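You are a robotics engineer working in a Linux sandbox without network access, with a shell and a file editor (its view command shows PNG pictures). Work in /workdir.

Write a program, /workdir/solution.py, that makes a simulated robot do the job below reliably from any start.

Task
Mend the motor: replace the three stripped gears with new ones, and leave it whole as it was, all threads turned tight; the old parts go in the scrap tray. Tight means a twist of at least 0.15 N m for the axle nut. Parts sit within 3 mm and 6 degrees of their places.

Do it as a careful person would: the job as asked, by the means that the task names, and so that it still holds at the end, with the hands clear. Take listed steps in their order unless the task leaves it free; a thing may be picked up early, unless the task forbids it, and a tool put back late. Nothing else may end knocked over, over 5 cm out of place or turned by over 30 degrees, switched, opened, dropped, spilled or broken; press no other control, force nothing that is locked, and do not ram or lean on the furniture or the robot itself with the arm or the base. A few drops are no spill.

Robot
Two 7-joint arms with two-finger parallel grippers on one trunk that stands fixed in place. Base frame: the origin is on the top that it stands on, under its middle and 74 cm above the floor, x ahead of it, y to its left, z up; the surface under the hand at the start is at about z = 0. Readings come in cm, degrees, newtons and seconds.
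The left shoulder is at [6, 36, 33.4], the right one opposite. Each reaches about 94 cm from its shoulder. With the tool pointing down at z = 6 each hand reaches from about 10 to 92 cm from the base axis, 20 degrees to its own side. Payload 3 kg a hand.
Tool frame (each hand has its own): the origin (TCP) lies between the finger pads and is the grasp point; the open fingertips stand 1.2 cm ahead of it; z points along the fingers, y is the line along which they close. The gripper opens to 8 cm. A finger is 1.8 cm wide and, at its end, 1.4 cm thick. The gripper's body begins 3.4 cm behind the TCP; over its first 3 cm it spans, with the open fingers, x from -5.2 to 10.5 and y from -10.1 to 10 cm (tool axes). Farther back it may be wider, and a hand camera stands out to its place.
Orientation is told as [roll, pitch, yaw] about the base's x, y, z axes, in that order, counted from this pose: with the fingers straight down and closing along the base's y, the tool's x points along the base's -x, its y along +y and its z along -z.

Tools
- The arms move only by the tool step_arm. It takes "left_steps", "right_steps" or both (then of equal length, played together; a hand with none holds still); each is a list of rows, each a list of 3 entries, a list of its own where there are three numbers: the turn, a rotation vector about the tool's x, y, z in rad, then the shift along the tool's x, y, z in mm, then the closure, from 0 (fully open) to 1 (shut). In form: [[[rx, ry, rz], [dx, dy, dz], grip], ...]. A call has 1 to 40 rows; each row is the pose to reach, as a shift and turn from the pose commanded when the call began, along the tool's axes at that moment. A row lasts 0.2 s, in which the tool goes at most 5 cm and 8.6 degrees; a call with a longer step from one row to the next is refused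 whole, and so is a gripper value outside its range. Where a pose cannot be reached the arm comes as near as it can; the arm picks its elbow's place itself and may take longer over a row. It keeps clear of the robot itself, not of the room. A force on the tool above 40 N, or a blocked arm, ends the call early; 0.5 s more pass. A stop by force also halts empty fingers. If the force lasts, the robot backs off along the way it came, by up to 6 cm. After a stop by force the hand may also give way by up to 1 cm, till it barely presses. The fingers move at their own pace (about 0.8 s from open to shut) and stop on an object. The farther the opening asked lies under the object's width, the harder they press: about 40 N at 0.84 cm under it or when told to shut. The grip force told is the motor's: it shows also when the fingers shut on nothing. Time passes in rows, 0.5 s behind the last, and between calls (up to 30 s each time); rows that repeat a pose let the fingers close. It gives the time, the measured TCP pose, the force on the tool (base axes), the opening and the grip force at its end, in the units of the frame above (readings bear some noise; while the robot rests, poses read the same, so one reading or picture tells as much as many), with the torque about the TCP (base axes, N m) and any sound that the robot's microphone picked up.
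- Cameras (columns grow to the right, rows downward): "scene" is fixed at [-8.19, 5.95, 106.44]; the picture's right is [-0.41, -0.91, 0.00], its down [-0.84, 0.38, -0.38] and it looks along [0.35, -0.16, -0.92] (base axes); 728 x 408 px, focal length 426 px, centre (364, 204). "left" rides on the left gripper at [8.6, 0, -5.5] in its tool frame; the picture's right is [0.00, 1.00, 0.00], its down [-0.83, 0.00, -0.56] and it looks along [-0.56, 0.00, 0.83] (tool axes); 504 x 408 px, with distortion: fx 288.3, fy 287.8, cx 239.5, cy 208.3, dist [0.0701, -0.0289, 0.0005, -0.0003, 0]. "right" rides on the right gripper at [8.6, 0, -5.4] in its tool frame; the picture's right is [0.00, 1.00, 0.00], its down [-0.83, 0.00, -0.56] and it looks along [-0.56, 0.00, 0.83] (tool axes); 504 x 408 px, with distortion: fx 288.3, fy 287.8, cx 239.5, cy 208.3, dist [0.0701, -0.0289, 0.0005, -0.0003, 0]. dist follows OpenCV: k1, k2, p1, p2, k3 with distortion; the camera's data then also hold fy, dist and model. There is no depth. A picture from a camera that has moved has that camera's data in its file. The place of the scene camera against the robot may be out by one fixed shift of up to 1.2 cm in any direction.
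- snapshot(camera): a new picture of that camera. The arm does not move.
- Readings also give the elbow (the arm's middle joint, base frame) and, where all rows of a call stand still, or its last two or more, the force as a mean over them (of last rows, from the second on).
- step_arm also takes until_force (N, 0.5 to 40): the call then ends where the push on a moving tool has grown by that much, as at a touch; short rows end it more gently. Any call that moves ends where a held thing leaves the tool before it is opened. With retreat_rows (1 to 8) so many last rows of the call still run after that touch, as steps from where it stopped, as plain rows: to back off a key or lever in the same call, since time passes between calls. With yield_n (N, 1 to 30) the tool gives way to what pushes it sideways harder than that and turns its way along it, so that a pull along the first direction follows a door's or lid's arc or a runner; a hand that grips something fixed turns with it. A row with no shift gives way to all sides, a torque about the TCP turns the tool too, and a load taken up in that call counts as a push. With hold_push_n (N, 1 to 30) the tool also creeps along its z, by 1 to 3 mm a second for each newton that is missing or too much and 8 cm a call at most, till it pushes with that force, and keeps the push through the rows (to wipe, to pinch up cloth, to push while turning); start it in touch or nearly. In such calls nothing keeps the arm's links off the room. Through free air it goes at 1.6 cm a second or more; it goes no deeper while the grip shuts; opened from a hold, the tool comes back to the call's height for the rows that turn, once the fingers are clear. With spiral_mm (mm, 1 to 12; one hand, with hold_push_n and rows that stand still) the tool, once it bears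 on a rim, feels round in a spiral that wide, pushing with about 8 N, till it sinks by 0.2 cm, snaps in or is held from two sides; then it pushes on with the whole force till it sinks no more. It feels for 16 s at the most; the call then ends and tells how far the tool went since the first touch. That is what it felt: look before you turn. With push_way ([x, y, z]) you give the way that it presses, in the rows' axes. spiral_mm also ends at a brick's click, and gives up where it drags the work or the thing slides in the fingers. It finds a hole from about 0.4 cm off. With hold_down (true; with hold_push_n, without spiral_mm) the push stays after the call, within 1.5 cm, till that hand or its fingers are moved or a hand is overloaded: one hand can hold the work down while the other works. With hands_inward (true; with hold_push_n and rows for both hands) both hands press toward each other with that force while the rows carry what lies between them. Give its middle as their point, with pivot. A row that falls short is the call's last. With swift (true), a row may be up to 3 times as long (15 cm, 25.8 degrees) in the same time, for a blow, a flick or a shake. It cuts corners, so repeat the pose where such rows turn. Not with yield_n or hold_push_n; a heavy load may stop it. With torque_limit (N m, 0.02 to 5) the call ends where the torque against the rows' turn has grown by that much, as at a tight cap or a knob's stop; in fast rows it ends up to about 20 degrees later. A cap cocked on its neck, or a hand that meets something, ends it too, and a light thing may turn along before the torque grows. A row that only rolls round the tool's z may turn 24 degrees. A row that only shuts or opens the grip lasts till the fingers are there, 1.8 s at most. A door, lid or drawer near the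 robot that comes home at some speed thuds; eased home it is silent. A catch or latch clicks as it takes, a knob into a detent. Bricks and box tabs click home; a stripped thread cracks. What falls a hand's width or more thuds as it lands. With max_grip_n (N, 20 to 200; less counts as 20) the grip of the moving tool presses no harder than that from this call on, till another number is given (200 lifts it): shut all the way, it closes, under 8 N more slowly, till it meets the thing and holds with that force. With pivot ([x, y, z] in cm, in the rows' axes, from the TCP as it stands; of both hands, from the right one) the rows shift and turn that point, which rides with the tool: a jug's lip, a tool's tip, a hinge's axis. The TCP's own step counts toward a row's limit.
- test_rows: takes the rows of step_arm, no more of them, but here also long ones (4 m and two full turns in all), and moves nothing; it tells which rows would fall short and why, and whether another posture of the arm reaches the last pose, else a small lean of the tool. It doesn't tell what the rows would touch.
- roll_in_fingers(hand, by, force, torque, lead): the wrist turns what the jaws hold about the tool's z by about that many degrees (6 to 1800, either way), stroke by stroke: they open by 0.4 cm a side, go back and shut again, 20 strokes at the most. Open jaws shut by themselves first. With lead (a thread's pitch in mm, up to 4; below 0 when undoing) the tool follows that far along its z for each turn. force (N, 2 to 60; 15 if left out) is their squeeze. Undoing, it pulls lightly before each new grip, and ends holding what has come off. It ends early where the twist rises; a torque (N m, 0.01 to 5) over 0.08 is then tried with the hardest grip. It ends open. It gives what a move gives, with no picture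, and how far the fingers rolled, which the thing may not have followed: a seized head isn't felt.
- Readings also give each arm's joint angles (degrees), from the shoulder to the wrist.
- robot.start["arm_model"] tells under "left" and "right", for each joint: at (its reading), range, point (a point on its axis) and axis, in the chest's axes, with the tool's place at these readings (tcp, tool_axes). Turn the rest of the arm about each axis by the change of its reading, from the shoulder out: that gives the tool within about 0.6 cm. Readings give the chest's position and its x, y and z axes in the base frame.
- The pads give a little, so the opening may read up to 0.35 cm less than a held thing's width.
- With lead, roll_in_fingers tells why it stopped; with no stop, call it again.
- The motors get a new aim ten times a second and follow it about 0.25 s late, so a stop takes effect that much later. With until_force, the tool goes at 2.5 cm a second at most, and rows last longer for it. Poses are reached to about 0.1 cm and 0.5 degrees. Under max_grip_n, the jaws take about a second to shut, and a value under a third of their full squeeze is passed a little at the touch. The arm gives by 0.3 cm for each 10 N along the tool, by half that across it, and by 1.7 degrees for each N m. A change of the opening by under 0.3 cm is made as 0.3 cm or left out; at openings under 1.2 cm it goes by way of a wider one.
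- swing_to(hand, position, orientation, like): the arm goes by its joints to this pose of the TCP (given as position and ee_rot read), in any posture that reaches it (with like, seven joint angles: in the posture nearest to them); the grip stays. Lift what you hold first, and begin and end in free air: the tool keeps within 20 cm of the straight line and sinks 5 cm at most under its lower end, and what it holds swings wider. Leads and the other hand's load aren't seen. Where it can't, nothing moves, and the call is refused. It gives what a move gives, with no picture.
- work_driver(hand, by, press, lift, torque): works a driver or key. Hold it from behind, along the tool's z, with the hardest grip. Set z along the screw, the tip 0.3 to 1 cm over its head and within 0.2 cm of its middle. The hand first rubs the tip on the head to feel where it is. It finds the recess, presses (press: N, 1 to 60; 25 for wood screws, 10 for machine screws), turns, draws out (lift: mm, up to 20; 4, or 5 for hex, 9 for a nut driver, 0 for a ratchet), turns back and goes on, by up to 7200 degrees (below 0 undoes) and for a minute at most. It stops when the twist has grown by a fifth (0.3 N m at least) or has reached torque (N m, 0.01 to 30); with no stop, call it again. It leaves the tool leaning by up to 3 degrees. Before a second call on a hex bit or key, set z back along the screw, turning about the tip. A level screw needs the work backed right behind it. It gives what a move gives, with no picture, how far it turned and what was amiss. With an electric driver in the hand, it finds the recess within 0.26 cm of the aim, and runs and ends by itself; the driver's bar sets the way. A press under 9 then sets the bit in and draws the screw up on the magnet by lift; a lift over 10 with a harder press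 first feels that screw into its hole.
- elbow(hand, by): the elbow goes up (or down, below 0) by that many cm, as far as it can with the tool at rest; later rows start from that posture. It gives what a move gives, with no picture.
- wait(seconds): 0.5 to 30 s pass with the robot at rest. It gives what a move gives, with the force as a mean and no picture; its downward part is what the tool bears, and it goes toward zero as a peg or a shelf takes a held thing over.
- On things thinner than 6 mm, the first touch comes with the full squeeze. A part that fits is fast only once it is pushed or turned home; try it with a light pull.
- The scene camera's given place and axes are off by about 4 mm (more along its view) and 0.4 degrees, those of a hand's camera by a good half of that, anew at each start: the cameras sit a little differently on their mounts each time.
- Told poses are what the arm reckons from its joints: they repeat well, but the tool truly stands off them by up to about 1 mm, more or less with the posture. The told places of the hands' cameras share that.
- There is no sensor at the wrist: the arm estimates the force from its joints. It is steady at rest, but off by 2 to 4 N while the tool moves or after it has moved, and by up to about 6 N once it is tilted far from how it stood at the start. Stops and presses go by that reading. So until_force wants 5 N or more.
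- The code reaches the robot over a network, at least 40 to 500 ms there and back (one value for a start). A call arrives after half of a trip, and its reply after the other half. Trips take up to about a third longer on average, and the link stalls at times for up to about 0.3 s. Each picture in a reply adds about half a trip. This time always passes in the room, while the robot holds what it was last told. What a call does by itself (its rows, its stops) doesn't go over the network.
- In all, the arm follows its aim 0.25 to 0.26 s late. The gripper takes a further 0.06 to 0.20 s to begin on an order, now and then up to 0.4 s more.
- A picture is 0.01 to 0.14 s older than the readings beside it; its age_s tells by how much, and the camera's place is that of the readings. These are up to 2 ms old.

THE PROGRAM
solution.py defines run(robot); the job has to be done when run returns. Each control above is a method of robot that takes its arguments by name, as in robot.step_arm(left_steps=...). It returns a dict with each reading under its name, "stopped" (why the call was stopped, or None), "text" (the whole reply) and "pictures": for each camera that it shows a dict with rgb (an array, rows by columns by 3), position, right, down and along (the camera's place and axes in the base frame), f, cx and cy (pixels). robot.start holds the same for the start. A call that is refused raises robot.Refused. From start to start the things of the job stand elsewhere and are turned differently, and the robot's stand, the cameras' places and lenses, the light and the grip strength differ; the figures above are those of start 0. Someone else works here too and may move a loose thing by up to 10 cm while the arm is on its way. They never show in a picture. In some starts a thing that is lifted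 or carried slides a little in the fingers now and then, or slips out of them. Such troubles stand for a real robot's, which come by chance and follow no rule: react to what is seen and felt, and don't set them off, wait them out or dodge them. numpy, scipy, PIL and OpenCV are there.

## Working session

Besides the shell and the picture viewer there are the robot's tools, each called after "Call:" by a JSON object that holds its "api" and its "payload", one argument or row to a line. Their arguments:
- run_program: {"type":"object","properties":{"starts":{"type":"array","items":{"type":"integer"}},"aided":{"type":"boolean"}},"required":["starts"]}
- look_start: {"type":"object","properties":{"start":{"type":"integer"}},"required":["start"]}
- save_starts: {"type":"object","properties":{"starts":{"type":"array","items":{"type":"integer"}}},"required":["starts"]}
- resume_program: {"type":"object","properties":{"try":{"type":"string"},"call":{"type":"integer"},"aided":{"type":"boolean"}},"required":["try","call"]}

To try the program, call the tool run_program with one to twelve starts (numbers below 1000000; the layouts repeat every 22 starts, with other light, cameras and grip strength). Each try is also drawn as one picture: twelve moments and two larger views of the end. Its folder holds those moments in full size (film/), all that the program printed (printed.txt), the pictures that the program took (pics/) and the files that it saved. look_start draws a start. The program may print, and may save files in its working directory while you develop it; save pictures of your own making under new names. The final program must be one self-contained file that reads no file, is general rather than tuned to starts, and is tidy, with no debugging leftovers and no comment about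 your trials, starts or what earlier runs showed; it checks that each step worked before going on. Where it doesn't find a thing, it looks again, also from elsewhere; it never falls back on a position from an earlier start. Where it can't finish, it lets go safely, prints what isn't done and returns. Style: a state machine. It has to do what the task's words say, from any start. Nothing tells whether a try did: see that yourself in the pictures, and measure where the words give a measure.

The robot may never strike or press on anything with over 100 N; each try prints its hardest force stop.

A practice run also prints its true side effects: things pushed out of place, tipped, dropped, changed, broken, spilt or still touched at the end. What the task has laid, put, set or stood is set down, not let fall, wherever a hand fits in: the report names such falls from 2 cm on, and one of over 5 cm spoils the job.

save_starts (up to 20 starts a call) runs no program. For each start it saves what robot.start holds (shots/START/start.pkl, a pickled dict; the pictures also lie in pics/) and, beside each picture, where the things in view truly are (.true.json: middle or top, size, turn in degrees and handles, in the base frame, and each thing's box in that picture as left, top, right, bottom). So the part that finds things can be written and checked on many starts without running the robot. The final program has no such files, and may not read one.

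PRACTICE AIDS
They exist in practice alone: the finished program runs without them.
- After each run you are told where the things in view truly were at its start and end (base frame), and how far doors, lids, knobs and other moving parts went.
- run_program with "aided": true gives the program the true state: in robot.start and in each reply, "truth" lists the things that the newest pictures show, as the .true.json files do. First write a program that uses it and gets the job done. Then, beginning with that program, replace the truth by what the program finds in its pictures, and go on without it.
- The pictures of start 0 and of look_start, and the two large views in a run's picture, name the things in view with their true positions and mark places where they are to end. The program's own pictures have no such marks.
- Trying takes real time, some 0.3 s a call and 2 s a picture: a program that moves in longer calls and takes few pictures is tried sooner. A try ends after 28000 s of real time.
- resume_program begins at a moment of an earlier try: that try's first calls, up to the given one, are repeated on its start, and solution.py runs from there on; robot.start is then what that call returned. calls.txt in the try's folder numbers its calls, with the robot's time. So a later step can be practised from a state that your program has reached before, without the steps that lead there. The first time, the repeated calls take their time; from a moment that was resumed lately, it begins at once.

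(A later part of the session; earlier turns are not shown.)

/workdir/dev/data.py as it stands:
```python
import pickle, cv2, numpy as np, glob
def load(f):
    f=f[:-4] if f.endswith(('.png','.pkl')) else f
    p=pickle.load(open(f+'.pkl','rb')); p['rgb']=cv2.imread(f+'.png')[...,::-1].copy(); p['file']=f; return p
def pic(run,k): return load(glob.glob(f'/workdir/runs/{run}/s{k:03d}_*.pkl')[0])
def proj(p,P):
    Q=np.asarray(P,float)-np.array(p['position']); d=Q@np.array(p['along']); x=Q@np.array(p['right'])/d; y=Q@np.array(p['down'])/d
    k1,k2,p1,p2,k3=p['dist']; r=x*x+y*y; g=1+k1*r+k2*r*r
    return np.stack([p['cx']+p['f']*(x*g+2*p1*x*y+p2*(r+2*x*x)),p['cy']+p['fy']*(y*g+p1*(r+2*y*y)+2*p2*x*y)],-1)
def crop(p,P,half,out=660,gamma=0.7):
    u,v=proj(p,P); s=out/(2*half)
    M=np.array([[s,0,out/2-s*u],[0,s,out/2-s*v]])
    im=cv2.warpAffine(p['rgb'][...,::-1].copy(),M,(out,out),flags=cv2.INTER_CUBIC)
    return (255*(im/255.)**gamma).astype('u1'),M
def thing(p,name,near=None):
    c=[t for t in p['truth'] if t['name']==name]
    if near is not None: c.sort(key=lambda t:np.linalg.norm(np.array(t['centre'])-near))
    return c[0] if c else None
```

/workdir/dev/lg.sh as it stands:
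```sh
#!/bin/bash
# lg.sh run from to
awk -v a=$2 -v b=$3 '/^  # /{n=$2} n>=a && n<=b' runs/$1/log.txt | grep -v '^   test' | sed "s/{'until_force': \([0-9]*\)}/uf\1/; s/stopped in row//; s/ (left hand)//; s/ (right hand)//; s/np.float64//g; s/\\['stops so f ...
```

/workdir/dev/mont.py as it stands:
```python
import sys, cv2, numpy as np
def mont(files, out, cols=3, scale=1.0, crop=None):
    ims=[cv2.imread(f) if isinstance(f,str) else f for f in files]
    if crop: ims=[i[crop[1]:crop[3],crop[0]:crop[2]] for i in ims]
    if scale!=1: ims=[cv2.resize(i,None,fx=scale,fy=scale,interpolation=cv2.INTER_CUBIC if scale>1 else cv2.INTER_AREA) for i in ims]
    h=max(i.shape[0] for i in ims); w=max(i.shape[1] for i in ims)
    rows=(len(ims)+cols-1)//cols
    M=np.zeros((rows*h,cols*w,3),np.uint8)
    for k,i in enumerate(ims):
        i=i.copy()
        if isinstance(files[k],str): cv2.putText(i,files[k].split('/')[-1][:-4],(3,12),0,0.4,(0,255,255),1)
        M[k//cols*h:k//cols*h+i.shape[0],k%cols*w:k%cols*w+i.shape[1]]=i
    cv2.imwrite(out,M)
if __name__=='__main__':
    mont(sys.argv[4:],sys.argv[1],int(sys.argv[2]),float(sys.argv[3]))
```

```bash
cd /workdir && sed -n 400,800p src/d_job.py
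```

```text
        for part, pose in zip(self.new, sorted(gears[:3], key=lambda gear: distance(gear, axle))):
            part.pose = pose
        self.pegs = [part.pose[:2] for part in self.new]
        trays = locate(wide, TRAY, pose_at(axle + [8, 0], 0), 36)
        self.tray = trays[0][1] if trays else self.seek('scrap tray', TRAY, pose_at(axle + [8, 0], 0), 45, behind[1:])[1][0]
        self.bench = Bench([wide, front, beside])
        spots = self.parking(self.shell)
        if not spots:
            raise Setback('no room on the table')
        self.shell_spot = spots[0][0]
        print('  . SURVEY', home, self.arm.mount, self.tray, self.leaflet, self.shell_spot)  # dev
        return self.next_move

    def inspect_gearing(self):
        """The plate's arms lie on the pins, and each gear meshes with one tooth pointing straight outward."""
        self.plate.home = pose_at(self.axle, PLATE.seat)
        for yaw in (180, -120 * self.arm.side, -60 * self.arm.side):
            seen = self.seen_in_motor(self.plate, self.look_from(self.axle + 2 * heading(yaw + 180), yaw, CRUISE + 1))
            if seen is not None:
                break
        else:
            self.plate.home = None
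            raise Setback('retaining plate not found')
        self.plate.home = self.plate.pose = pose_at(self.axle, PLATE.seat, seen[5])
        for old, new in zip(self.old, self.new):
            outward = 180 + wrap(seen[5] - 180, 120) + 120 * old.pin
            old.home = old.pose = new.home = pose_at(self.axle + PIN_CIRCLE * heading(outward), OLD_GEAR.seat, outward)
        print('  . GEARING', seen)  # dev
        return self.next_move

    # ------------------------------------------------ states: taking a part

    def next_move(self):
        if self.shell_spot is None:
            return self.find_motor if self.axle is None else self.survey
        if not self.moves:
            return self.finish
        if self.part.home is None:
            return self.inspect_gearing
        return self.reach_into_motor if self.part.in_motor else self.reach_for_loose_part

    def reach_into_motor(self):
        part = self.part
        self.arm.opening = part.kind.opening
        grips = [raised(grip, part.pose[2] - part.kind.seat) for grip in self.motor_grips(part)]
        self.grip = self.travel(grips, lambda grip: max(CRUISE - grip[2], 2.5))
        return self.grasp

    def reach_for_loose_part(self):
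        part, kind = self.part, self.part.kind
        self.arm.opening = kind.width + (1.4 if part.upright else 1.8)
        self.grip = self.travel(self.bench_grips(part), HOVER)
        if not part.upright:
            return self.grasp
        seen = self.sightings(View(self.arm), part, part.pose, 12)
        if not seen:
            return self.search
        before, part.pose = part.pose, min(seen, key=lambda pose: distance(pose, part.pose))
        turn = {NUT: wrap(part.pose[5] - before[5], 60), PLATE: wrap(part.pose[5] - before[5], 120),
                SHELL: wrap(part.pose[5] - before[5])}.get(kind, 0)
        if distance(part.pose, before) > 1.5 or abs(turn) > 8:
            print('MOVED', kind.name, before, part.pose)  # dev
            self.setbacks += 1
            return self.reach_for_loose_part
        self.grip = grip_pose(kind, part.pose, self.grip[5] + turn, self.grip[4])
        return self.grasp

    def sweep(self, near):
        """Views that between them show the table within reach from two sides, beginning near a place."""
        spots = [np.array([x, self.axle[1] + aside, 0]) for x in (10, 30, 56) for aside in range(-54, 55, 18)]
        spots = [(distance(spot, near), spot) for spot in spots if distance(spot, self.arm.shoulder) < 80]
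        spots = [(spot, []) for spot in [np.r_[near[:2], 0], *cheapest_first(spots)]]
        for spot, yaws in spots[:1] + spots + spots[1:]:
            try:
                view = self.look_at(spot, (22, 30, 38), yaws)
            except Setback:
                continue
            yaws.append(view.yaw)
            yield view

    def search(self):
        part = self.part
        self.arm.opening = FULL_OPENING
        self.setbacks += 1
        if distance(part.pose, self.axle) < 9:
            for yaw in -self.arm.side * np.array([120, 210, 30]):
                seen = self.seen_in_motor(part, self.look_from(self.axle, yaw, CRUISE + 2))
                if seen is not None:
                    print('FOUND in motor', seen)  # dev
                    part.pose, part.in_motor = seen, True
                    return self.move_done if self.destination == self.fit and self.sits(part, seen) else self.next_move
        examined = []
        for view in self.sweep(part.pose):
            for point in self.clues(view, part)[:3]:
                if sum(np.linalg.norm(point - other) < 1 for other in examined) >= (3 if self.in_the_open(part.kind, point) else 1):
                    continue
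                examined.append(point)
                seen = self.examine(part, point, view)
                if seen is None:
                    continue
                print('FOUND', seen)  # dev
                within_reach = bool(self.bench_grips(replace(part, pose=seen)))
                scrapped = self.destination == self.scrap and self.in_tray(part.kind.middle(seen))
                if scrapped and not (part.fallen and within_reach and self.setbacks < PATIENCE // 2):
                    part.pose = seen
                    return self.move_done
                if within_reach:
                    part.pose = seen
                    return self.reach_for_loose_part
        self.setbacks += PATIENCE // 2
        raise Setback(f'{part.kind.name} not found')

    def grasp(self):
        arm, part = self.arm, self.part
        arm.move(raised(self.grip, 2.2), step=1.5)
        arm.feel_to(self.grip, step=0.3)
        if arm.pose[2] > self.grip[2] + 0.25:
            raise Setback('the fingers do not get down to the part')
        if not arm.can_follow([raised(arm.pose, HOVER)]):
            raise Setback('the arm could not lift the part from there')
        if part.kind is NUT and part.in_motor:
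            return self.unscrew
        arm.set_opening(0)
        if abs(arm.width - part.kind.width) > (0.3 if part.upright else 1.15):
            raise Setback('the fingers did not close on the part')
        return self.lift

    def unscrew(self):
        for _ in range(12):
            stop = self.arm.roll(-1080)
            self.part.pose = pose_at(self.axle, self.arm.pose[2] - NUT.grip_height, self.arm.pose[5])
            if 'come off' in stop:
                return self.lift
        raise Setback('the nut does not come off')

    def lift(self):
        arm, part, kind = self.arm, self.part, self.part.kind
        self.held = np.linalg.inv(frame(arm.pose)) @ frame(part.pose)
        unscrewed = kind is NUT and part.in_motor
        rise = AXLE_TOP + 1.5 - part.pose[2] if part.in_motor else 5
        part.in_motor = False
        arm.move(raised(arm.pose, 2.5), step=0.5)
        arm.move(raised(arm.pose, max(rise - 2.5, 0.5)), step=1.5)
        if unscrewed:
            arm.unwind()
        return self.carry

    def carry(self):
        self.measure_held()
        roll, pitch = self.hand_with_yaw(self.axle, 0, 0)[3:5] - [0, self.part.kind.lean]
        least, most = self.part.kind.leeway
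        if self.destination == self.fit and not (least < pitch < most and abs(roll) < min(most, 8)):
            self.setbacks += 1
            return self.set_aside
        return self.destination

    # ------------------------------------------------ states: placing a part

    def hand_for(self, pose, yaw_near):
        """The hand's pose that puts the held part at a pose."""
        return pose_of(frame(pose) @ np.linalg.inv(self.held), yaw_near)

    def hand_with_yaw(self, xy, z, yaw):
        """The hand's pose, near a yaw, that holds the part level at a place."""
        up = self.held[:3, 2]
        hand = np.r_[0, 0, 0, np.degrees(np.arctan2([up[1], -up[0]], [max(up[2], 0.5), up[2]])), yaw]
        hand[:3] = np.r_[xy[:2], z] - (frame(hand) @ self.held)[:3, 3]
        return hand

    def setting_down(self, xy, z, yaw, tip=0.0):
        """The hand's pose with the part on a surface, as near to level, or to the given tip, as the hand can lean."""
        hand = self.hand_with_yaw(xy, z, yaw)
        hand[3:5] = np.clip(hand[3:5] + [0, tip], [-8, LEANS[0] - 1], [8, LEANS[1] + 1])
        low = self.outline()
        return raised(hand, z - carried(frame(hand), low[low[:, 2] < 3])[:, 2].min())

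    def put_down(self, pose):
        self.arm.move(raised(pose, 3.4), step=1.5)
        self.arm.feel_to(raised(pose, 1.0), step=0.3)
        for _ in range(2):
            self.arm.feel_to(raised(pose, -0.5), step=0.12, force=6)
            if self.arm.pose[2] < pose[2] + 0.3:
                return self.let_go(HOVER)
        raise Setback('something lies in the way')

    def let_go(self, rise):
        arm, part = self.arm, self.part
        part.pose, part.fallen, self.held = pose_of(frame(arm.pose) @ self.held), False, None
        arm.set_opening(part.kind.opening)
        arm.move(raised(arm.pose, rise), step=1.5)

    def set_aside(self):
        part, spots = self.part, self.parking(self.part)
        poses = [self.setting_down(spot, 0, yaw) for spot, yaw in spots[:30:3]]
        if poses and abs(poses[0][4] - part.kind.lean) > 5:
            poses = [self.setting_down(spot, 0, yaw) for spot, _ in spots[:90:5] for yaw in self.arm.yaws(spot, 0, 30)]
            poses = self.ranked(poses, self.outline())[:20]
        yaw = self.travel(poses, HOVER)[5]
        spot = pose_of(frame(self.arm.pose) @ self.held)
        self.measure_held()
        self.put_down(self.setting_down(spot, 0, yaw))
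        seen = self.sightings(View(self.arm), part, at_height(part.pose, 0), 3) if slant(frame(part.pose)) < 12 else None
        if not seen:
            return self.search
        part.pose = seen[0]
        return self.move_done if self.destination == self.set_aside else self.next_move

    @property
    def scrapped(self):
        return [gear for gear in self.old if not gear.in_motor and gear is not self.part]

    def look_at_tray(self):
        """A view of the whole tray. If the tray has been moved, what it holds has gone along."""
        view = self.look_at(self.tray[:3], (22, 30, 38))
        found = locate(view, TRAY, self.tray, 12, turn=45)
        if found and (distance(found[0][1], self.tray) > 1.2 or abs(found[0][1][5] - self.tray[5]) > 6):
            shift, self.tray = frame(found[0][1]) @ np.linalg.inv(frame(self.tray)), found[0][1]
            print('TRAY MOVED', self.tray)  # dev
            for gear in self.scrapped:
                gear.pose = pose_of(shift @ frame(gear.pose))
        return view

    def scrap_poses(self):
        """The hand's poses that lay the held gear on the tray's floor, then those that lay it on another gear."""
        arm, points = self.arm, hand_points(OLD_GEAR.opening)
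        spots = [carried(frame(self.tray), np.array([along, across, TRAY_FLOOR]))
                 for along in np.linspace(-6.9, 6.9, 7) for across in np.linspace(-3.4, 3.4, 5)]
        spots = [spot for spot in spots if all(distance(spot, gear.pose) > 4.7 for gear in self.scrapped)]
        stacks = [gear.pose[:3] + [0, 0, OLD_GEAR.height] for gear in self.scrapped
                  if gear.upright and sum(distance(gear.pose, other.pose) < 2 for other in self.scrapped) == 1]
        poses = []
        for places in (sorted(spots, key=lambda spot: -distance(spot, arm.shoulder))[:12], stacks):
            options = [self.setting_down(place, place[2], yaw, tip)
                       for place in places for yaw in arm.yaws(place, 0, 15) for tip in (0, 12, 24, 36)]
            options = [pose for pose in options if cramp(arm, [pose, raised(pose, TRAY_HOVER)]) < 2.5]
            poses += self.ranked(options, points)[:12]
        return poses

    def scrap(self):
        arm, part = self.arm, self.part
        if self.setbacks:
            self.look_at_tray()
        pose = self.travel(self.scrap_poses(), TRAY_HOVER)
        if not self.setbacks and not tray_floor_round(View(arm), (frame(pose) @ self.held)[:2, 3]):
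            raise Setback('the tray is not seen in its place')
        self.put_down(pose)
        stacked = any(distance(part.pose, gear.pose) < 2 for gear in self.scrapped)
        view = View(arm)
        seen = locate(view, SHAPES[OLD_GEAR], pose_at(part.pose, TRAY_FLOOR + stacked * OLD_GEAR.height), 2.5)
        if not seen:
            return self.search
        part.pose = seen[0][1]
        if not tray_floor_round(view, part.pose):
            raise Setback('the gear does not lie in the tray')
        return self.move_done

    def seat_pose(self, yaw):
        """The hand's pose, near a yaw, that holds the part in its place in the motor."""
        kind, home = self.part.kind, self.part.home
        hand = self.hand_with_yaw(home, kind.seat, yaw)
        if kind in (NUT, SPACER):
            return hand
        natural = pose_of(frame(hand) @ self.held)[5]
        turn = wrap(home[5] - natural, 360 if kind is SHELL else SHAPES[kind].period)
        return self.hand_for(pose_at(home, kind.seat, natural + turn), yaw + turn)

    def fit(self):
        arm, part, kind = self.arm, self.part, self.part.kind
        goal = self.travel([self.seat_pose(grip[5]) for grip in self.motor_grips(part)], AXLE_TOP + 1.8 - kind.seat)
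        self.measure_held()
        goal = self.seat_pose(goal[5])
        entry = raised(goal, kind.entry - kind.seat)
        arm.move(raised(entry, 1.2), step=1.5)
        arm.move(raised(entry, 0.4), step=0.4)
        arm.feel_to(raised(entry, -0.6), step=0.1)
        if arm.pose[2] > entry[2] - (0.15 if kind is NUT else 0.35):
            print('SPIRAL', kind.name, arm.pose - entry)  # dev
            arm.feel_round(3)
            if arm.pose[2] > entry[2] - 0.15:
                raise Setback('the bore does not find its post')
        if kind is NUT:
            return self.screw_on
        self.push_home(goal)
        print('  . FIT', kind.name, arm.pose - goal)  # dev
        part.in_motor = True
        self.let_go(CRUISE - arm.pose[2])
        return self.check_seat

    def push_home(self, goal):
        """Slides the part down its post. Where it catches, the hand feels round; where it is keyed, the hand twists."""
        arm, kind = self.arm, self.part.kind
        twists = [sign * by * (1.7 if kind is NEW_GEAR else 1) for by in (1, 2, 3, 4) for sign in (1, -1)]
        twist = 0
        for _ in range(10):
            arm.feel_to(raised(turned(goal, twist), -0.1), step=0.2, force=10)
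            short = arm.pose[2] - goal[2]
            if short < 0.35:
                return
            if abs(short - kind.keyed) > 0.25:
                print('CAUGHT', kind.name, arm.pose - goal)  # dev
                arm.feel_round(2)
                if arm.pose[2] - goal[2] < 0.35 or arm.pose[2] - goal[2] > short - 0.1:
                    break
            elif twists:
                twist = twists.pop(0)
                print('TWIST', kind.name, twist, arm.pose - goal)  # dev
                arm.move(raised(arm.pose, 0.3), at_height(turned(goal, twist), arm.pose[2] + 0.4), step=0.2)
        if arm.pose[2] > goal[2] + 0.55:
            raise Setback('it does not go home')

    def screw_on(self):
        arm, nut = self.arm, self.nut
        self.held, nut.in_motor = None, True
        for _ in range(12):
            stop = arm.roll(1080, torque=NUT_TORQUE)
            print('  . ROLL', stop, arm.pose[2])  # dev
            if 'twist' in stop:
                break
        nut.pose = pose_at(self.axle, arm.pose[2] - NUT.grip_height)
        arm.opening = NUT.opening
        arm.move(at_height(arm.pose, CRUISE + 1), step=1.5)
        arm.unwind()
        if 'twist' not in stop:
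            raise Setback('the nut does not come tight')
        return self.check_seat

    def check_seat(self):
        part = self.part
        for turn in (0, 40, -40, 80):
            yaw = self.arm.pose[5] if not turn else -120 * self.arm.side + turn
            upright = not turn and abs(self.arm.pose[4]) < 20
            seen = self.seen_in_motor(part, None if upright else self.look_from(self.axle, yaw, CRUISE + 1))
            if seen is not None:
                print('  . SEAT', part.kind.name, seen - part.home)  # dev
                part.pose = seen
                if self.sits(part, seen):
                    return self.move_done
        if seen is None:
            part.in_motor = False
            return self.search
        raise Setback('it does not sit in its place')

    # ------------------------------------------------ states: setbacks and the end

    def rise_clear(self):
        """Goes straight up, leaning away from the robot's nearer base where that is in the way."""
        arm = self.arm
        below = arm.pose[2] - pose_of(frame(arm.pose) @ self.held)[2] if self.held is not None else 1.5
        height = AXLE_TOP + 1.8 + below if self.axle is None or distance(arm.pose, self.axle) < 12 else HOVER + 2 + below
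        if arm.pose[2] > height:
            return
        base = min(SHOULDERS.values(), key=lambda xy: distance(xy, arm.pose))
        starts = [leaned(arm.pose, bearing(arm.pose[:2] - base), by) for by in (0, 6, 12)]
        paths = [[start, arm.drawn_in(at_height(start, height))] for start in starts]
        arm.move(*next(filter(arm.can_follow, paths), paths[0]), step=1.0)

    def recover(self):
        arm = self.arm
        View(arm)  # dev
        if self.held is None and arm.opening == 0:
            arm.set_opening(self.part.kind.opening)
        self.rise_clear()
        if arm.twist > MOST_TWIST or self.setbacks % 4 == 3:
            arm.untwist()
        if self.held is not None:
            return self.carry
        return self.search if self.shell_spot is not None and self.moves and not self.part.in_motor else self.next_move

    def give_up(self):
        """Puts down what the hand holds and withdraws."""
        self.attempt(self.rise_clear)
        if self.held is not None:
            self.attempt(self.set_aside)
        self.attempt(self.withdraw)
        print('Not done:', ', '.join(f'{move.__name__} {part.kind.name}' for part, move in self.moves) or 'the last check')
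        return None

    def withdraw(self):
        if self.held is not None:
            self.arm.feel_to(raised(self.arm.pose, -carried(frame(self.arm.pose), self.outline())[:, 2].min()))
            self.let_go(HOVER)
        self.arm.move(self.arm.drawn_in(at_height(self.arm.pose, max(self.arm.pose[2], CRUISE + 5))))

    def finish(self):
        """Looks once more whether the old gears still lie in the tray, and leaves the hand clear of everything."""
        view = self.look_at_tray() if self.unchecked else None
        while self.unchecked:
            gear = self.unchecked.pop()
            top = carried(frame(gear.pose), SHAPES[OLD_GEAR].face)
            if (view.coloured('red', top) + view.coloured('table', top)).mean() > 0.6:
                print('RECHECK', gear.pose)  # dev
                self.moves = [(gear, self.scrap)]
                return self.search
        self.withdraw()
        print('The motor is mended.')
        return None


def run(robot):
    Job(robot).run()
```

```bash
cd /workdir && dev/lg.sh 037_start244 340 420 200; ls runs/037_start244 | head; cat dev/devwrap.py; cat dev/tr.py dev/jb.py
```

```text
  # 341 695.4 r1126   [16.58,-10.8,19.13] [0.0,0.0,-65.5] [-0.3,-0.6,-0.4] 4.2 [76.9,1.1,0.4,140.5,0.0,38.3,11.7]  
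   pic s058_fit_new (call 342)
  . HELD [  0.17   0.01  -1.39  -0.01  -0.13 138.59] [  0.17  -0.01  -1.39  -0.01  -0.13 138.57]
  # 343 697.2 r1129   [16.64,-10.76,12.84] [0.0,0.0,-65.5] [-0.8,0.3,-1.3] 4.2 [76.1,9.6,1.0,141.6,-0.3,28.8,11.8]  
  # 344 698.2 r1130   [16.62,-10.75,12.15] [-0.1,0.0,-65.5] [-1.0,0.6,0.7] 4.2 [79.6,10.6,-2.3,141.6,1.0,27.8,10.9]  
  # 345 701.0 r1134  uf7 [16.7,-10.84,11.17] [-0.1,-0.2,-65.6] [-0.3,-4.0,0.4] 4.2 [79.3,12.1,-2.1,141.5,1.1,26.2,10.8]  
  # 346 703.1 r1138  uf10 [16.68,-10.84,9.66] [0.0,-0.1,-65.4] [2.2,-3.2,1.5] 4.2 [79.2,14.4,-1.9,141.3,1.0,24.2,11.0]  
  . FIT new gear [ 0.05 -0.08 -0.03  0.09 -0.01  0.16]
  # 347 704.5 r1140   [16.68,-10.84,9.64] [0.0,0.0,-65.5] [-0.4,-0.3,-0.5] 5.4 [79.2,14.5,-1.9,141.2,1.1,24.4,10.9]  
  # 348 706.4 r1142   [16.62,-10.66,19.1] [0.0,-0.1,-65.5] [-0.9,0.4,-1.2] 5.4 [78.3,1.0,-1.1,140.8,0.0,38.2,11.8]  
STATE check_seat new gear
   pic s059_check_seat_new (call 349)
  . SEAT new gear [ 0.03  0.01 -0.04 -0.   -0.   -0.41]
STATE move_done new gear
STATE next_move new gear
STATE reach_for_loose_part new gear
  # 351 712.2 r1149   [22.5,-35.57,9.67] [-0.1,0.1,-150.2] [-0.4,0.2,-0.2] 5.7 [50.3,57.4,38.0,76.8,-37.5,58.5,-55.3]  
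   pic s060_reach_for_loose_part_new (call 352)
STATE grasp new gear
  # 353 714.0 r1153   [22.5,-35.45,5.88] [0.2,-0.2,-150.2] [-1.2,-0.1,-0.6] 5.7 [51.1,60.6,36.3,76.5,-38.8,55.0,-54.8]  
  # 354 716.1 r1155  uf7 [22.58,-35.45,3.69] [-0.1,0.0,-149.9] [0.1,-0.1,-0.1] 5.7 [52.0,63.0,35.2,75.1,-39.2,54.1,-54.5]  
  # 356 717.9 r1157   [22.61,-35.44,3.7] [-0.1,0.0,-149.9] [-0.1,-0.2,0.3] 4.2 [52.0,63.0,35.2,75.1,-39.2,54.1,-54.5]  
STATE lift new gear
  # 357 719.4 r1159   [22.57,-35.46,6.2] [-0.1,0.0,-149.9] [-1.0,-1.3,-1.2] 4.2 [51.3,60.4,36.1,76.2,-38.3,55.7,-54.7]  
  # 358 720.4 r1160   [22.55,-35.42,8.74] [0.1,0.0,-149.9] [-0.5,1.8,-0.4] 2.1 [50.5,57.7,37.1,77.3,-37.3,57.2,-54.9] STOP  2: the held thing left the tool 
lift: the part has left the fingers
STATE recover new gear
   pic s061_recover_new (call 359)
  # 360 721.9 r1162   [22.56,-35.42,8.74] [0.1,0.0,-149.9] [-0.5,1.8,-0.3] 5.4 [50.5,57.7,37.1,77.3,-37.3,57.2,-54.9]  
  # 362 722.9 r1164   [22.54,-35.39,9.47] [0.1,0.0,-149.8] [-0.8,-0.5,-1.4] 5.4 [50.3,57.0,37.3,77.6,-37.0,57.7,-55.0]  
STATE search new gear
  # 363 723.9 r1165 elbow {'by': 15} [22.54,-35.41,9.52] [0.1,0.0,-149.8] [-1.1,0.5,-0.6] 5.4 [53.7,54.9,32.1,77.9,-31.6,56.0,-57.4]  
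  # 365 729.4 r1171   [30.28,-28.11,20.12] [0.3,17.4,-25.2] [-1.1,-0.2,1.3] 8.0 [48.3,43.0,25.3,76.9,-5.4,76.1,45.9]  
  # 366 731.7 r1174   [30.17,-31.02,20.13] [-0.1,25.2,29.9] [-1.2,0.5,0.6] 8.0 [47.3,37.9,22.3,88.8,14.4,54.0,86.5]  
   pic s062_search_new (call 367)
  # 368 734.2 r1179 elbow {'by': 15} [30.16,-31.05,20.16] [-0.1,25.3,29.9] [-1.1,-0.3,0.8] 8.0 [58.1,36.2,8.7,88.2,24.4,56.1,81.1]  
  # 370 737.1 r1181   [26.0,-35.62,9.54] [-0.2,25.0,-0.2] [-3.5,0.3,-0.6] 8.0 [61.8,59.7,12.1,61.8,13.8,69.0,62.6]  
   pic s063_search_new (call 371)
  # 372 738.1 r1183 elbow {'by': 15} [26.02,-35.6,9.52] [-0.1,25.0,-0.2] [-3.0,0.1,-0.8] 8.0 [61.8,59.6,12.1,61.8,13.7,69.0,62.6]  
  # 373 741.7 r1189 elbow {'by': 15} [26.02,-35.6,9.52] [-0.1,25.0,-0.2] [-3.0,0.1,-0.8] 8.0 [61.8,59.6,12.1,61.8,13.7,69.0,62.6]  
  # 375 746.9 r1193   [26.18,-28.15,8.75] [0.2,0.0,-120.0] [-1.8,0.5,1.1] 8.0 [53.9,42.2,21.0,97.5,-20.5,44.0,-35.2]  
   pic s064_search_new (call 376)
  # 377 748.2 r1195 elbow {'by': 15} [26.23,-28.11,8.7] [0.1,0.0,-120.0] [-1.8,0.6,-0.2] 8.0 [63.8,40.3,9.7,98.0,-9.4,42.4,-41.8]  
  # 379 751.3 r1199   [26.43,-28.56,8.71] [-0.1,0.1,-180.0] [-1.5,0.1,-0.3] 8.0 [54.7,42.8,20.2,96.1,-19.6,44.7,-95.9]  
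   pic s065_search_new (call 380)
  . EXAMINE [ 25.96 -28.55   2.1 ] -0.04342642038899492 [ 26.57 -28.15   4.97  20.73  -0.18  71.09]
  # 381 758.8 r1212 elbow {'by': 15} [26.43,-28.57,8.74] [-0.1,0.0,-179.9] [-0.5,-0.2,0.6] 8.0 [64.8,41.0,8.7,96.6,-8.4,43.2,-102.4]  
  # 383 760.3 r1214   [26.51,-23.77,8.71] [0.0,0.1,-179.9] [-1.4,0.3,0.6] 8.0 [62.2,34.5,9.3,108.5,-8.7,37.7,-103.1]  
   pic s066_search_new (call 384)
  # 386 763.6 r1218   [26.29,-23.26,8.67] [0.0,-0.1,-120.1] [0.4,-0.6,-0.5] 8.0 [74.4,33.5,-3.4,109.9,3.3,36.6,-51.2]  
   pic s067_search_new (call 387)
  . EXAMINE [ 26.02 -23.74   2.1 ] 0.008723115721021121 [ 25.5  -26.13   4.94  44.68   3.79  27.41]
  # 389 774.1 r1237   [26.7,-21.75,34.66] [-0.2,15.8,144.3] [-0.1,0.5,0.5] 8.0 [69.3,4.5,3.1,114.4,-13.0,49.1,-135.9]  
  # 390 776.5 r1239   [22.47,-19.86,34.68] [0.0,25.0,90.2] [-0.1,1.9,0.5] 8.0 [69.7,-4.4,3.1,129.6,14.1,31.6,-207.6]  
   pic s068_search_new (call 391)
  # 393 784.3 r1251   [26.11,-18.67,34.62] [-0.1,25.0,-126.7] [-1.6,-0.7,-1.2] 8.0 [68.9,15.3,8.3,95.4,-20.9,86.8,-45.0]  
  # 394 789.2 r1257   [26.72,-32.29,34.72] [0.0,25.0,23.1] [-1.2,0.0,-0.4] 8.0 [70.7,30.3,-5.3,75.6,28.6,76.4,81.8]  
  # 395 791.2 r1259   [26.75,-32.98,14.53] [-0.1,25.1,29.8] [-1.7,0.9,2.5] 8.0 [71.6,41.5,-3.7,87.1,35.1,52.8,76.7]  
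   pic s069_search_new (call 396)
  # 404 797.5 r1272   [25.46,-24.79,8.66] [0.0,-0.1,0.1] [-0.5,1.1,-0.2] 8.0 [83.0,35.6,-11.3,106.8,10.3,38.5,65.8]  
   pic s070_search_new (call 405)
  # 407 800.8 r1277   [25.71,-24.25,8.76] [0.2,-0.1,-59.9] [-0.8,1.0,0.4] 8.0 [71.1,34.3,0.9,108.2,-1.1,37.4,12.8]  
   pic s071_search_new (call 408)
  . EXAMINE [ 25.96 -24.74   2.1 ] -0.033828352353183294 [ 25.37 -26.08   3.38  89.04  -9.14 -85.77]
  # 410 808.1 r1290   [29.78,-25.57,21.96] [-0.1,0.2,-59.9] [-1.9,-0.2,-0.2] 8.0 [69.4,25.9,-0.7,99.5,0.5,54.8,8.6]  
   pic s072_search_new (call 411)
  # 413 814.5 r1300   [26.57,-33.6,13.81] [-0.3,25.3,29.7] [-0.8,-0.7,2.3] 8.0 [70.9,43.0,-2.5,85.8,34.5,52.2,77.2]  
   pic s073_search_new (call 414)
calls.txt
film
film.png
log.txt
pics
printed.txt
s000_find_motor_axle.pkl
s000_find_motor_axle.png
s001_survey_axle.pkl
s001_survey_axle.png


# ---- development wrapper
import pickle as _pk, time as _tm, sys as _sys, traceback as _tb
_CHAOS = 0.0
_ONLY = None
_SEED = 5
_TIP = False
if _TIP:
    _set_aside, _survey = Job.set_aside, Job.survey
    def survey(self):
        state = _survey(self)
        self.moves = [(self.nut, self.set_aside), (self.spacer, self.set_aside)]
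        self.unchecked = []; self.tipped = set()
        return state
    def set_aside(self):
        if self.part.kind.name not in self.tipped:
            self.tipped.add(self.part.kind.name); rng = self.robot.rng; arm = self.arm
            spot = self.shell_spot + rng.uniform(-4, 4, 2) + [4, 0]
            goals = [pose_at(spot, rng.uniform(9, 13), arm.easy_yaw(spot) + arm.side * rng.uniform(-10, 150), rng.uniform(65, 85)) for _ in range(200)]
            goals = [g for g in goals if self.gaps(self.outline(), g).min() > 2.5]
            self.travel([pose_at(spot, 16, arm.easy_yaw(spot))], 0)
            for g in goals[:20]:
                if arm.can_follow([pose_at(spot, 16, g[5]), at_height(g, 16), g]):
                    arm.move(pose_at(spot, 16, g[5]), at_height(g, 16), g); print('TIP drop', g)
                    arm.set_opening(4); held, self.held = self.held, None
                    self.part.pose = pose_of(frame(arm.pose) @ held)
                    arm.move(at_height(g, 18), pose_at(spot, 18, g[5]))
                    raise Setback('tipped on purpose')
        return _set_aside(self)
    Job.set_aside, Job.survey = set_aside, survey
def _job():
    fr = _sys._getframe(1); last = None
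    while fr is not None:
        if fr.f_code.co_name == 'attempt': return fr.f_locals['self'], last
        last = fr.f_code.co_name; fr = fr.f_back
    return None, ''
class _Log:
    def chaos(self, kw):
        job, state = _job()
        if not _CHAOS or job is None or job.held is None or len(kw) > 1 or state not in ('lift', 'set_aside', 'scrap', 'fit'): return False
        key = list(kw)[0]; rows = kw[key]; move = len(job.moves)
        if move not in self.plan:
            self.plan[move] = int(self.rng.integers(3, 36)) if self.rng.random() < _CHAOS and (_ONLY is None or job.part.kind.name in _ONLY) else 10 ** 6
        if rows[0][2] < 1 or len(rows) < 2: return False
        k = self.plan[move]; self.plan[move] -= len(rows)
        if k >= len(rows): return False
        self.plan[move] = 10 ** 6
        g = 1 - (job.arm.width + 1.2) / 8
        kw[key] = rows[:k] + [[r[0], r[1], g] for r in rows[k:k + 3]]
        return True
    def __init__(self, robot):
        self.plan = {}; self.hard = []; self.rng = np.random.default_rng(int(robot.start['pictures']['scene']['rgb'].sum()) + _SEED)
        self._r = robot; self.start = robot.start; self.Refused = robot.Refused; self.last = dict(robot.start); self.n = 0; self.k = 0; self.t0 = _tm.time()
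    def __getattr__(self, name):
        f = getattr(self._r, name)
        def call(**kw):
            drop = name == 'step_arm' and self.chaos(kw)
            r = f(**kw); self.n += 1
            if drop:
                r = dict(f(**{list(kw)[0]: [[[0, 0, 0], [0, 0, 0], 1]]})); r['stopped'] = 'CHAOS the held thing left the tool'; self.n += 1
                print('CHAOS drop')
            if name == 'test_rows':
                t = r['text']
                if 'every row' not in t: print('   test:', t[:150].replace('\n', ' '))
                return r
            self.last.update(r)
            if name == 'snapshot':
                cam = kw['camera']; p = dict(r['pictures'][cam]); p['truth'] = r.get('truth'); p['cam'] = cam
                if cam != 'scene':
                    p['tcp'] = self.last[cam + '_position']; p['ee'] = self.last[cam + '_ee_rot']; p['width'] = self.last[cam + '_grip_width']; p['squeeze'] = self.last[cam + '_grip_force']
                job, p['state'] = _job()
                p['part'] = job.moves[0][0].kind.name if job is not None and job.moves else ''
                tag = f"s{self.k:03d}_{p['state']}_{p['part'].split(' ')[0]}"; self.k += 1
                rgb = p.pop('rgb'); _pk.dump(p, open(tag + '.pkl', 'wb')); cv2.imwrite(tag + '.png', rgb[..., ::-1])
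                print('   pic', tag, f'(call {self.n})')
                return r
            hand = kw.get('hand') or ('left' if 'left_steps' in kw else 'right' if 'right_steps' in kw else None)
            msg = ' '.join(str(r[hand + '_' + k]).replace(' ', '') for k in ('position', 'ee_rot', 'force', 'grip_width', 'joint angles')) if hand else ''
            std = ('t:', 'chest', 'taken', 'head pan', 'stopped') + tuple(h + k for h in ('left', 'right') for k in ('_position', '_ee_rot', '_force:', '_mean', '_torque', '_grip_', '_joint', '_elbow', ' joints allow'))
            extra = [l[:160] for l in r['text'].split('\n') if not l.startswith(std + ('stops so far', 'hardest press')) and not (name == 'elbow' and 'out of reach' in l)]
            hard = [l[:160].split(',')[-1] for l in r['text'].split('\n') if l.startswith(('stops so far', 'hardest press')) and 'hardest' in l]
            if hard != self.hard and 'hardest' in ''.join(hard): print('HARD', name, hard)
            self.hard = hard
            stop = (r['stopped'] or '').replace('the force on the tool changed by as much as was asked', 'touch').split('; the commanded')[0]
            print('  #', self.n, r.get('t'), f'r{_tm.time() - self.t0:.0f}', name if name != 'step_arm' else '', {k: v for k, v in kw.items() if 'steps' not in k and k not in ('hand', 'like', 'position', 'orientation')} or '', msg, 'STOP ' + stop if stop else '', extra or '')
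            return r
        return call
_run = run
def run(robot):
    np.set_printoptions(precision=2, suppress=True, linewidth=200)
    t = _tm.time(); out = _sys.stdout; _sys.stdout = open('log.txt', 'w', buffering=1)
    try: _run(_Log(robot))
    except Exception: _tb.print_exc(file=_sys.stdout)
    print('real seconds', round(_tm.time() - t))
    _sys.stdout.close(); _sys.stdout = out
    lines = [l[:140] for l in open('log.txt').read().split('\n') if l and not l.startswith(('  #', '   pic', '   test', 'STATE', '  .'))]
    print('\n'.join(lines[-3:-1]))
import sys,glob,pickle
d=sys.argv[1]; names=sys.argv[2:]
for f in sorted(glob.glob(d+'/s*.pkl')):
    p=pickle.load(open(f,'rb'))
    print(f.split('/')[-1][:-4], [ (t['name'][:6],[round(x,2) for x in t.get('centre',t.get('top'))],round(t.get('yaw',0),1),round(t.get('tilt',0),1)) for t in (p['truth'] or []) if any(n in t['name'] for n in names)])
"""offline Job with the scene of a run"""
import sys, types, pickle, glob, re, time, numpy as np, cv2
sys.path.insert(0,'/workdir/dev')
from data import *; from mont import mont
S=types.ModuleType('S'); sys.modules['S']=S
exec(compile('\n\n'.join(open('/workdir/src/'+f).read() for f in ('a_head.py','b_arm.py','c_eyes.py','d_job.py')),'S','exec'),S.__dict__)
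np.set_printoptions(precision=2,suppress=True,linewidth=200)
class R:
    start=pickle.load(open('/workdir/shots/0/start.pkl','rb')); Refused=KeyError
    def snapshot(s,camera): return {'pictures':{camera:s.p}}
def view(job,p):
    job.robot.p=p; a=job.arm; a.pose=np.r_[p['tcp'],p['ee']]; a.width=p['width']; v=S.View(a); v.p=p; return v
def job(run):
    j=S.Job(R()); line=[l for l in open(f'/workdir/runs/{run}/log.txt') if 'SURVEY' in l][-1]
    home,mount,tray,leaf,spot=[np.array(x.split(),float) for x in re.findall(r'\[([^]]*)\]',line)]
    fs=sorted(glob.glob(f'/workdir/runs/{run}/s*_survey_*.pkl'))[-6:]; ps=[load(f) for f in fs]
    j.arm=j.arms[ps[0]['cam']]; j.arm.mount=mount; j.arm.camera_place=np.mean([S.carried(np.linalg.inv(S.frame(np.r_[p['tcp'],p['ee']])),np.array(p['position'])) for p in ps],0); j.axle=home[:2]; j.tray=tray; j.leaflet=leaf; j.shell_spot=spot
    vs=[view(j,p) for p in ps]; j.bench=S.Bench(vs[:3]); j.lettering=sum(S.lettering(v,home) for v in vs[3:])
    for part in (j.nut,j.spacer,j.shell): part.home=part.pose=S.at_height(home,part.kind.seat)
    g=[pose for _,pose in S.locate(vs[0],S.SHAPES[S.NEW_GEAR],S.pose_at(j.axle+[8,0],S.PEG_SEAT),40)][:3]
    j.pegs=[x[:2] for x in g]
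    return j
def opened(j):
    for part in (j.nut,j.spacer,j.shell,j.plate): part.in_motor=False; part.pose=None
    j.shell.pose=S.pose_at(j.shell_spot,0)
    for k in range(3):
        out=180+120*k; j.old[k].home=j.new[k].home=S.pose_at(j.axle+S.PIN_CIRCLE*S.heading(out),8.3,out)
```

```bash
cd /workdir && python dev/mont.py v/m.png 3 0.8 runs/037_start244/s06[0-4]*.png runs/037_start244/s069*.png && grep EXAMINE runs/037_start244/log.txt | tail -40 | cut -c1-150; tail -30 runs/037_start244/printed.txt | cut -c1-200
```

```text
  . EXAMINE [49.04 26.68  0.6 ] 0.1693587927413131 [ 49.58  24.81   1.77  79.17 -11.17 181.48]
  . EXAMINE [52.3  26.68  0.6 ] 0.14452558361347556 [ 51.44  28.29   1.84  66.28  -1.71 -15.3 ]
  . EXAMINE [53.82 44.74  0.6 ] 0.11311817035308397 [ 53.74  45.65   0.99  87.56  -7.43 -95.11]
  . EXAMINE [55.45 33.32  0.6 ] 0.1822275354793229 [ 56.84  33.32  -0.34  66.89  -2.06 -72.02]
  . EXAMINE [48.38 39.84  0.6 ] 0.21948576475309758 [48.02 39.13  1.42 63.8   0.83 16.98]
  . EXAMINE [51.36 37.25  0.6 ] 0.11024860413995867 [ 51.    36.22   1.55 -79.91  -4.39  38.25]
  . EXAMINE [53.01 35.78  0.6 ] 0.14270349093106677 [ 51.94  35.64   0.3   60.36  -0.4  -18.07]
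  . EXAMINE [46.48 37.41  0.6 ] 0.2512032045908986 [48.5  36.85  3.42 48.35 -3.4  28.55]
  . EXAMINE [41.59 32.52  0.6 ] 0.13777890654147348 [43.12 33.31  0.96 58.23  0.9  76.93]
  . EXAMINE [ 25.96 -28.55   2.1 ] -0.02825531656550526 [  25.28  -30.43    2.49   47.49   -2.99 -135.67]
  . EXAMINE [ 20.52 -30.18   2.1 ] -0.008875795144441687 [ 22.15 -30.48   4.52  35.43   8.24  26.36]
  . EXAMINE [ 25.96 -26.92   2.1 ] -0.053515449971151166 [  25.31  -27.67    2.45  -87.41  -14.53 -136.68]
  . EXAMINE [ 26.02 -23.19   2.1 ] -0.01087975409902198 [ 24.93 -24.67   3.9   61.29 -16.81  94.2 ]
  . EXAMINE [ 25.96 -24.74   2.1 ] -0.02679213487847934 [ 25.38 -26.12   3.32  89.79 -11.69 -85.92]
  . EXAMINE [ 20.52 -25.28   2.1 ] -0.03664980196523931 [  21.19  -26.77    2.67   22.86   -3.29 -140.75]
  . EXAMINE [ 26.02 -17.76   2.1 ] -0.020633085845031943 [ 25.48 -17.62   0.75  69.39  -7.7  150.15]
  . EXAMINE [ 2.01 11.76  0.6 ] -0.014788917145449023 [  2.62   9.63   1.26 -89.29  -0.66  69.2 ]
  . EXAMINE [15.61  0.88  0.6 ] 0.1928386425815451 [ 14.9   -0.23   1.1   62.7  -14.28   8.12]
  . EXAMINE [43.45 30.29  0.6 ] 0.27756785420505553 [ 43.35  31.42   0.44  63.14 -10.75  98.48]
  . EXAMINE [51.06 26.48  0.6 ] 0.11219251006500816 [ 52.85  27.48   2.53  63.61 -10.42   3.92]
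  . EXAMINE [53.24 28.11  0.6 ] 0.09665948854561443 [52.51 28.54  2.73 62.46 -3.91 77.18]
  . EXAMINE [49.79 24.12  0.6 ] 0.37749121149699716 [ 50.3   24.89   3.61 -87.    -4.29   0.09]
  . EXAMINE [45.98 37.71  0.6 ] 0.26131707288663586 [44.9  36.36  0.55 63.99 -3.8  57.42]
  . EXAMINE [46.52 24.12  0.6 ] 0.21300949706886407 [ 46.67  27.02   3.4   86.87  -2.27 -50.11]
  . EXAMINE [55.06 35.25  0.6 ] 0.1623440854048484 [ 54.76  37.22   0.53  64.15   1.81 -35.87]
  . EXAMINE [48.53 32.53  0.6 ] 0.15954345386109609 [46.85 34.76  2.54 64.47 -9.13 62.7 ]
  . EXAMINE [50.17 34.16  0.6 ] 0.1252573434183666 [46.16 34.77  3.32 66.08 -6.91 44.63]
  . EXAMINE [39.67 36.41  0.6 ] -0.016316175812169927 [37.17 38.45  1.29 65.93 -4.86 56.87]
  . EXAMINE [ 25.48 -18.84   2.1 ] 0.015972727229611496 [ 23.8  -21.74   4.07  63.04 -10.22  77.85]
  . EXAMINE [ 26.57 -21.02   2.1 ] 0.001534654661382532 [ 25.86 -22.94   4.98 -89.41  -2.79 -69.41]
  . EXAMINE [ 25.41 -29.63   2.1 ] 0.022662851752959342 [ 24.27 -29.66   2.25  71.3    2.97  36.43]
  . EXAMINE [ 25.41 -25.83   2.1 ] -0.034725766240506904 [  22.35  -26.1     3.08   20.31    2.82 -133.22]
  . EXAMINE [ 27.11 -18.3    2.1 ] -0.006061619443863461 [ 27.18 -21.25   0.57  87.46   1.24 -86.88]
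  . EXAMINE [45.24 33.87  0.6 ] 0.14535617315841415 [43.94 34.18 -0.02 64.95 -7.01 74.89]
  . EXAMINE [45.24 30.61  0.6 ] 0.13098963907659858 [ 43.82  29.24   0.9  -78.66  -4.14 -64.98]
  . EXAMINE [46.87 27.89  0.6 ] 0.23339049502540668 [ 46.76  28.54   2.76  50.97  -0.58 130.71]
  . EXAMINE [49.25 26.49  0.6 ] 0.15284749358237368 [ 48.57  25.48  -0.24  87.83  -4.07 -40.25]
  . EXAMINE [45.81 29.69  0.6 ] 0.1788111395035229 [ 44.58  29.7    3.91  62.3    3.85 114.27]
  . EXAMINE [53.52 35.81  0.6 ] 0.1382382622848147 [ 54.46  35.96   3.28  62.89   2.44 -37.01]
  . EXAMINE [43.19 35.27  0.6 ] 0.22728720149795384 [46.1  35.62  4.08 43.98  0.84 46.81]
search: new gear not found
Not done: fit new gear, fit retaining plate, fit hub shell, fit spacer, fit axle nut
```

View /workdir/v/m.png

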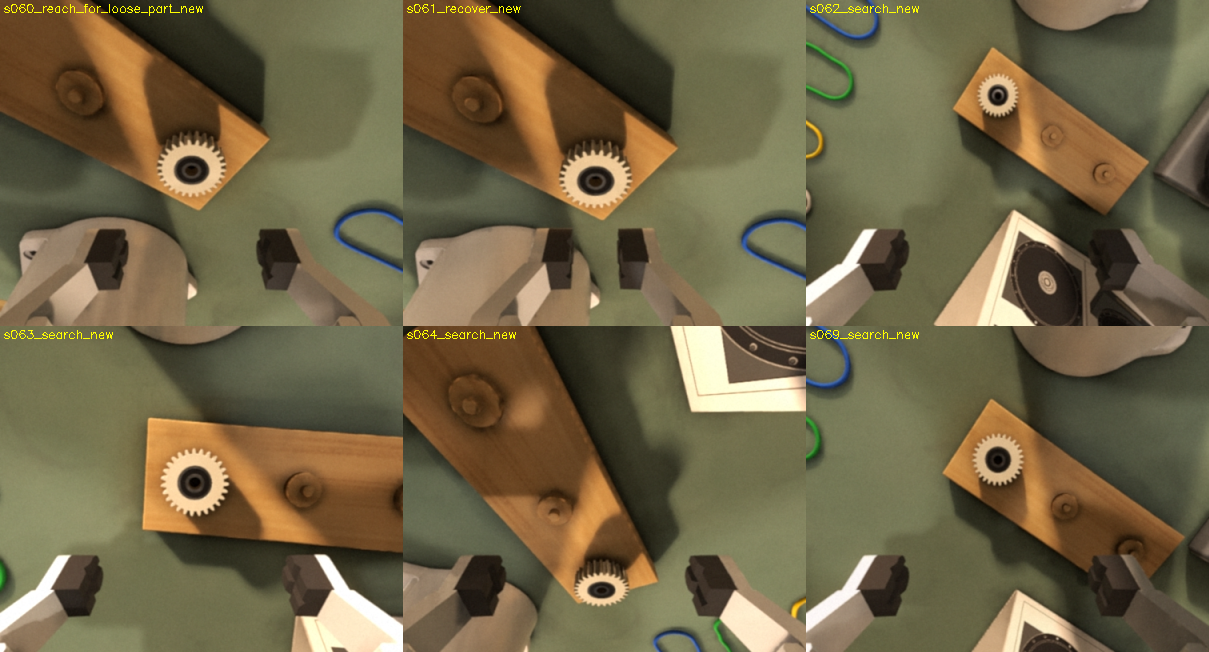

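```bash
cd /workdir && awk '/^  # 37[0-5] /,/^  # 37[1-6] /' runs/037_start244/log.txt | cut -c1-220 | head -30; grep -n "SURVEY" runs/037_start244/log.txt; cat dev/t28.py | head -30; cat dev/data.py
```

```text
  # 370 737.1 r1181   [26.0,-35.62,9.54] [-0.2,25.0,-0.2] [-3.5,0.3,-0.6] 8.0 [61.8,59.7,12.1,61.8,13.8,69.0,62.6]  
   pic s063_search_new (call 371)
  # 372 738.1 r1183 elbow {'by': 15} [26.02,-35.6,9.52] [-0.1,25.0,-0.2] [-3.0,0.1,-0.8] 8.0 [61.8,59.6,12.1,61.8,13.7,69.0,62.6]  
  # 373 741.7 r1189 elbow {'by': 15} [26.02,-35.6,9.52] [-0.1,25.0,-0.2] [-3.0,0.1,-0.8] 8.0 [61.8,59.6,12.1,61.8,13.7,69.0,62.6]  
  # 375 746.9 r1193   [26.18,-28.15,8.75] [0.2,0.0,-120.0] [-1.8,0.5,1.1] 8.0 [53.9,42.2,21.0,97.5,-20.5,44.0,-35.2]  
26:  . SURVEY [15.03 -8.    5.   -0.01 -0.   10.21] [-0.2   0.23  0.1   0.09  0.08 -0.06] [ 22.01  14.88  -0.     0.01   0.01 -82.45] [34.64 -5.49  0.    0.01 -0.07 -3.71] [48. 30.]
from jb import *
import os
def light(run):
    j=S.Job(R()); line=[l for l in open(f'/workdir/runs/{run}/log.txt') if 'SURVEY' in l][-1]
    home,mount,tray,leaf,spot=[np.array(x.split(),float) for x in re.findall(r'\[([^]]*)\]',line)]
    ps=[pickle.load(open(f,'rb')) for f in sorted(glob.glob(f'/workdir/runs/{run}/s*_survey_*.pkl'))[-6:]]
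    j.arm=j.arms[ps[0]['cam']]; j.arm.mount=mount; j.arm.camera_place=np.mean([S.carried(np.linalg.inv(S.frame(np.r_[p['tcp'],p['ee']])),np.array(p['position'])) for p in ps],0); j.axle=home[:2]; j.tray=tray; j.leaflet=leaf
    return j
def runs(pat='0[3]*'):
    return [os.path.basename(d) for d in sorted(glob.glob('/workdir/runs/'+pat)) if os.path.exists(d+'/log.txt') and 'SURVEY' in open(d+'/log.txt').read()]
if __name__=='__main__':
    out=[]
    for run in runs('02[789]*')+runs('03[3-6]*'):
        j=light(run)
        for f in sorted(glob.glob(f'/workdir/runs/{run}/s*.pkl')):
            if 'search' in f or 'recover' in f or not any(k in f for k in ('stripped','new','finish','survey')): continue
            p=load(f); v=view(j,p)
            r,g,b=np.moveaxis(np.log(cv2.GaussianBlur(v.image,(0,0),0.8)+3),-1,0); M=np.dstack([r-g,g-b,g-(r+b)/2,g])
            for t in p['truth'] or []:
                if t['name'] in('stripped gear','planet gear') and t['tilt']<3:
                    c=np.array(t['centre'])+[0,0,0.6]
                    if any(u is not t and 'gear' in u['name'] and 'centre' in u and np.linalg.norm(np.array(u['centre'])[:2]-c[:2])<4 and u['centre'][2]>c[2] for u in p['truth']): continue
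                    pts=c+S.circle(1.5,0,count=8)[:,:3]
                    ok=v.shows(pts,[j.axle_solid])
                    if ok.sum()<7 or v.scale(c)<10 or (c[2]<9.8 and c[2]>9 and ('survey' in f or 'finish' in f)): continue
                    out.append((t['name'][0]=='s',f,np.median(S.sample(M,v.pixels(pts[ok])),0),v.coloured('orange' if t['name'][0]=='s' else 'grey',pts[ok]).mean(),c))
    pickle.dump(out,open('/workdir/v/gearcol.pkl','wb'))
import pickle, cv2, numpy as np, glob
def load(f):
    f=f[:-4] if f.endswith(('.png','.pkl')) else f
    p=pickle.load(open(f+'.pkl','rb')); p['rgb']=cv2.imread(f+'.png')[...,::-1].copy(); p['file']=f; return p
def pic(run,k): return load(glob.glob(f'/workdir/runs/{run}/s{k:03d}_*.pkl')[0])
def proj(p,P):
    Q=np.asarray(P,float)-np.array(p['position']); d=Q@np.array(p['along']); x=Q@np.array(p['right'])/d; y=Q@np.array(p['down'])/d
    k1,k2,p1,p2,k3=p['dist']; r=x*x+y*y; g=1+k1*r+k2*r*r
    return np.stack([p['cx']+p['f']*(x*g+2*p1*x*y+p2*(r+2*x*x)),p['cy']+p['fy']*(y*g+p1*(r+2*y*y)+2*p2*x*y)],-1)
def crop(p,P,half,out=660,gamma=0.7):
    u,v=proj(p,P); s=out/(2*half)
    M=np.array([[s,0,out/2-s*u],[0,s,out/2-s*v]])
    im=cv2.warpAffine(p['rgb'][...,::-1].copy(),M,(out,out),flags=cv2.INTER_CUBIC)
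    return (255*(im/255.)**gamma).astype('u1'),M
def thing(p,name,near=None):
    c=[t for t in p['truth'] if t['name']==name]
    if near is not None: c.sort(key=lambda t:np.linalg.norm(np.array(t['centre'])-near))
    return c[0] if c else None
```

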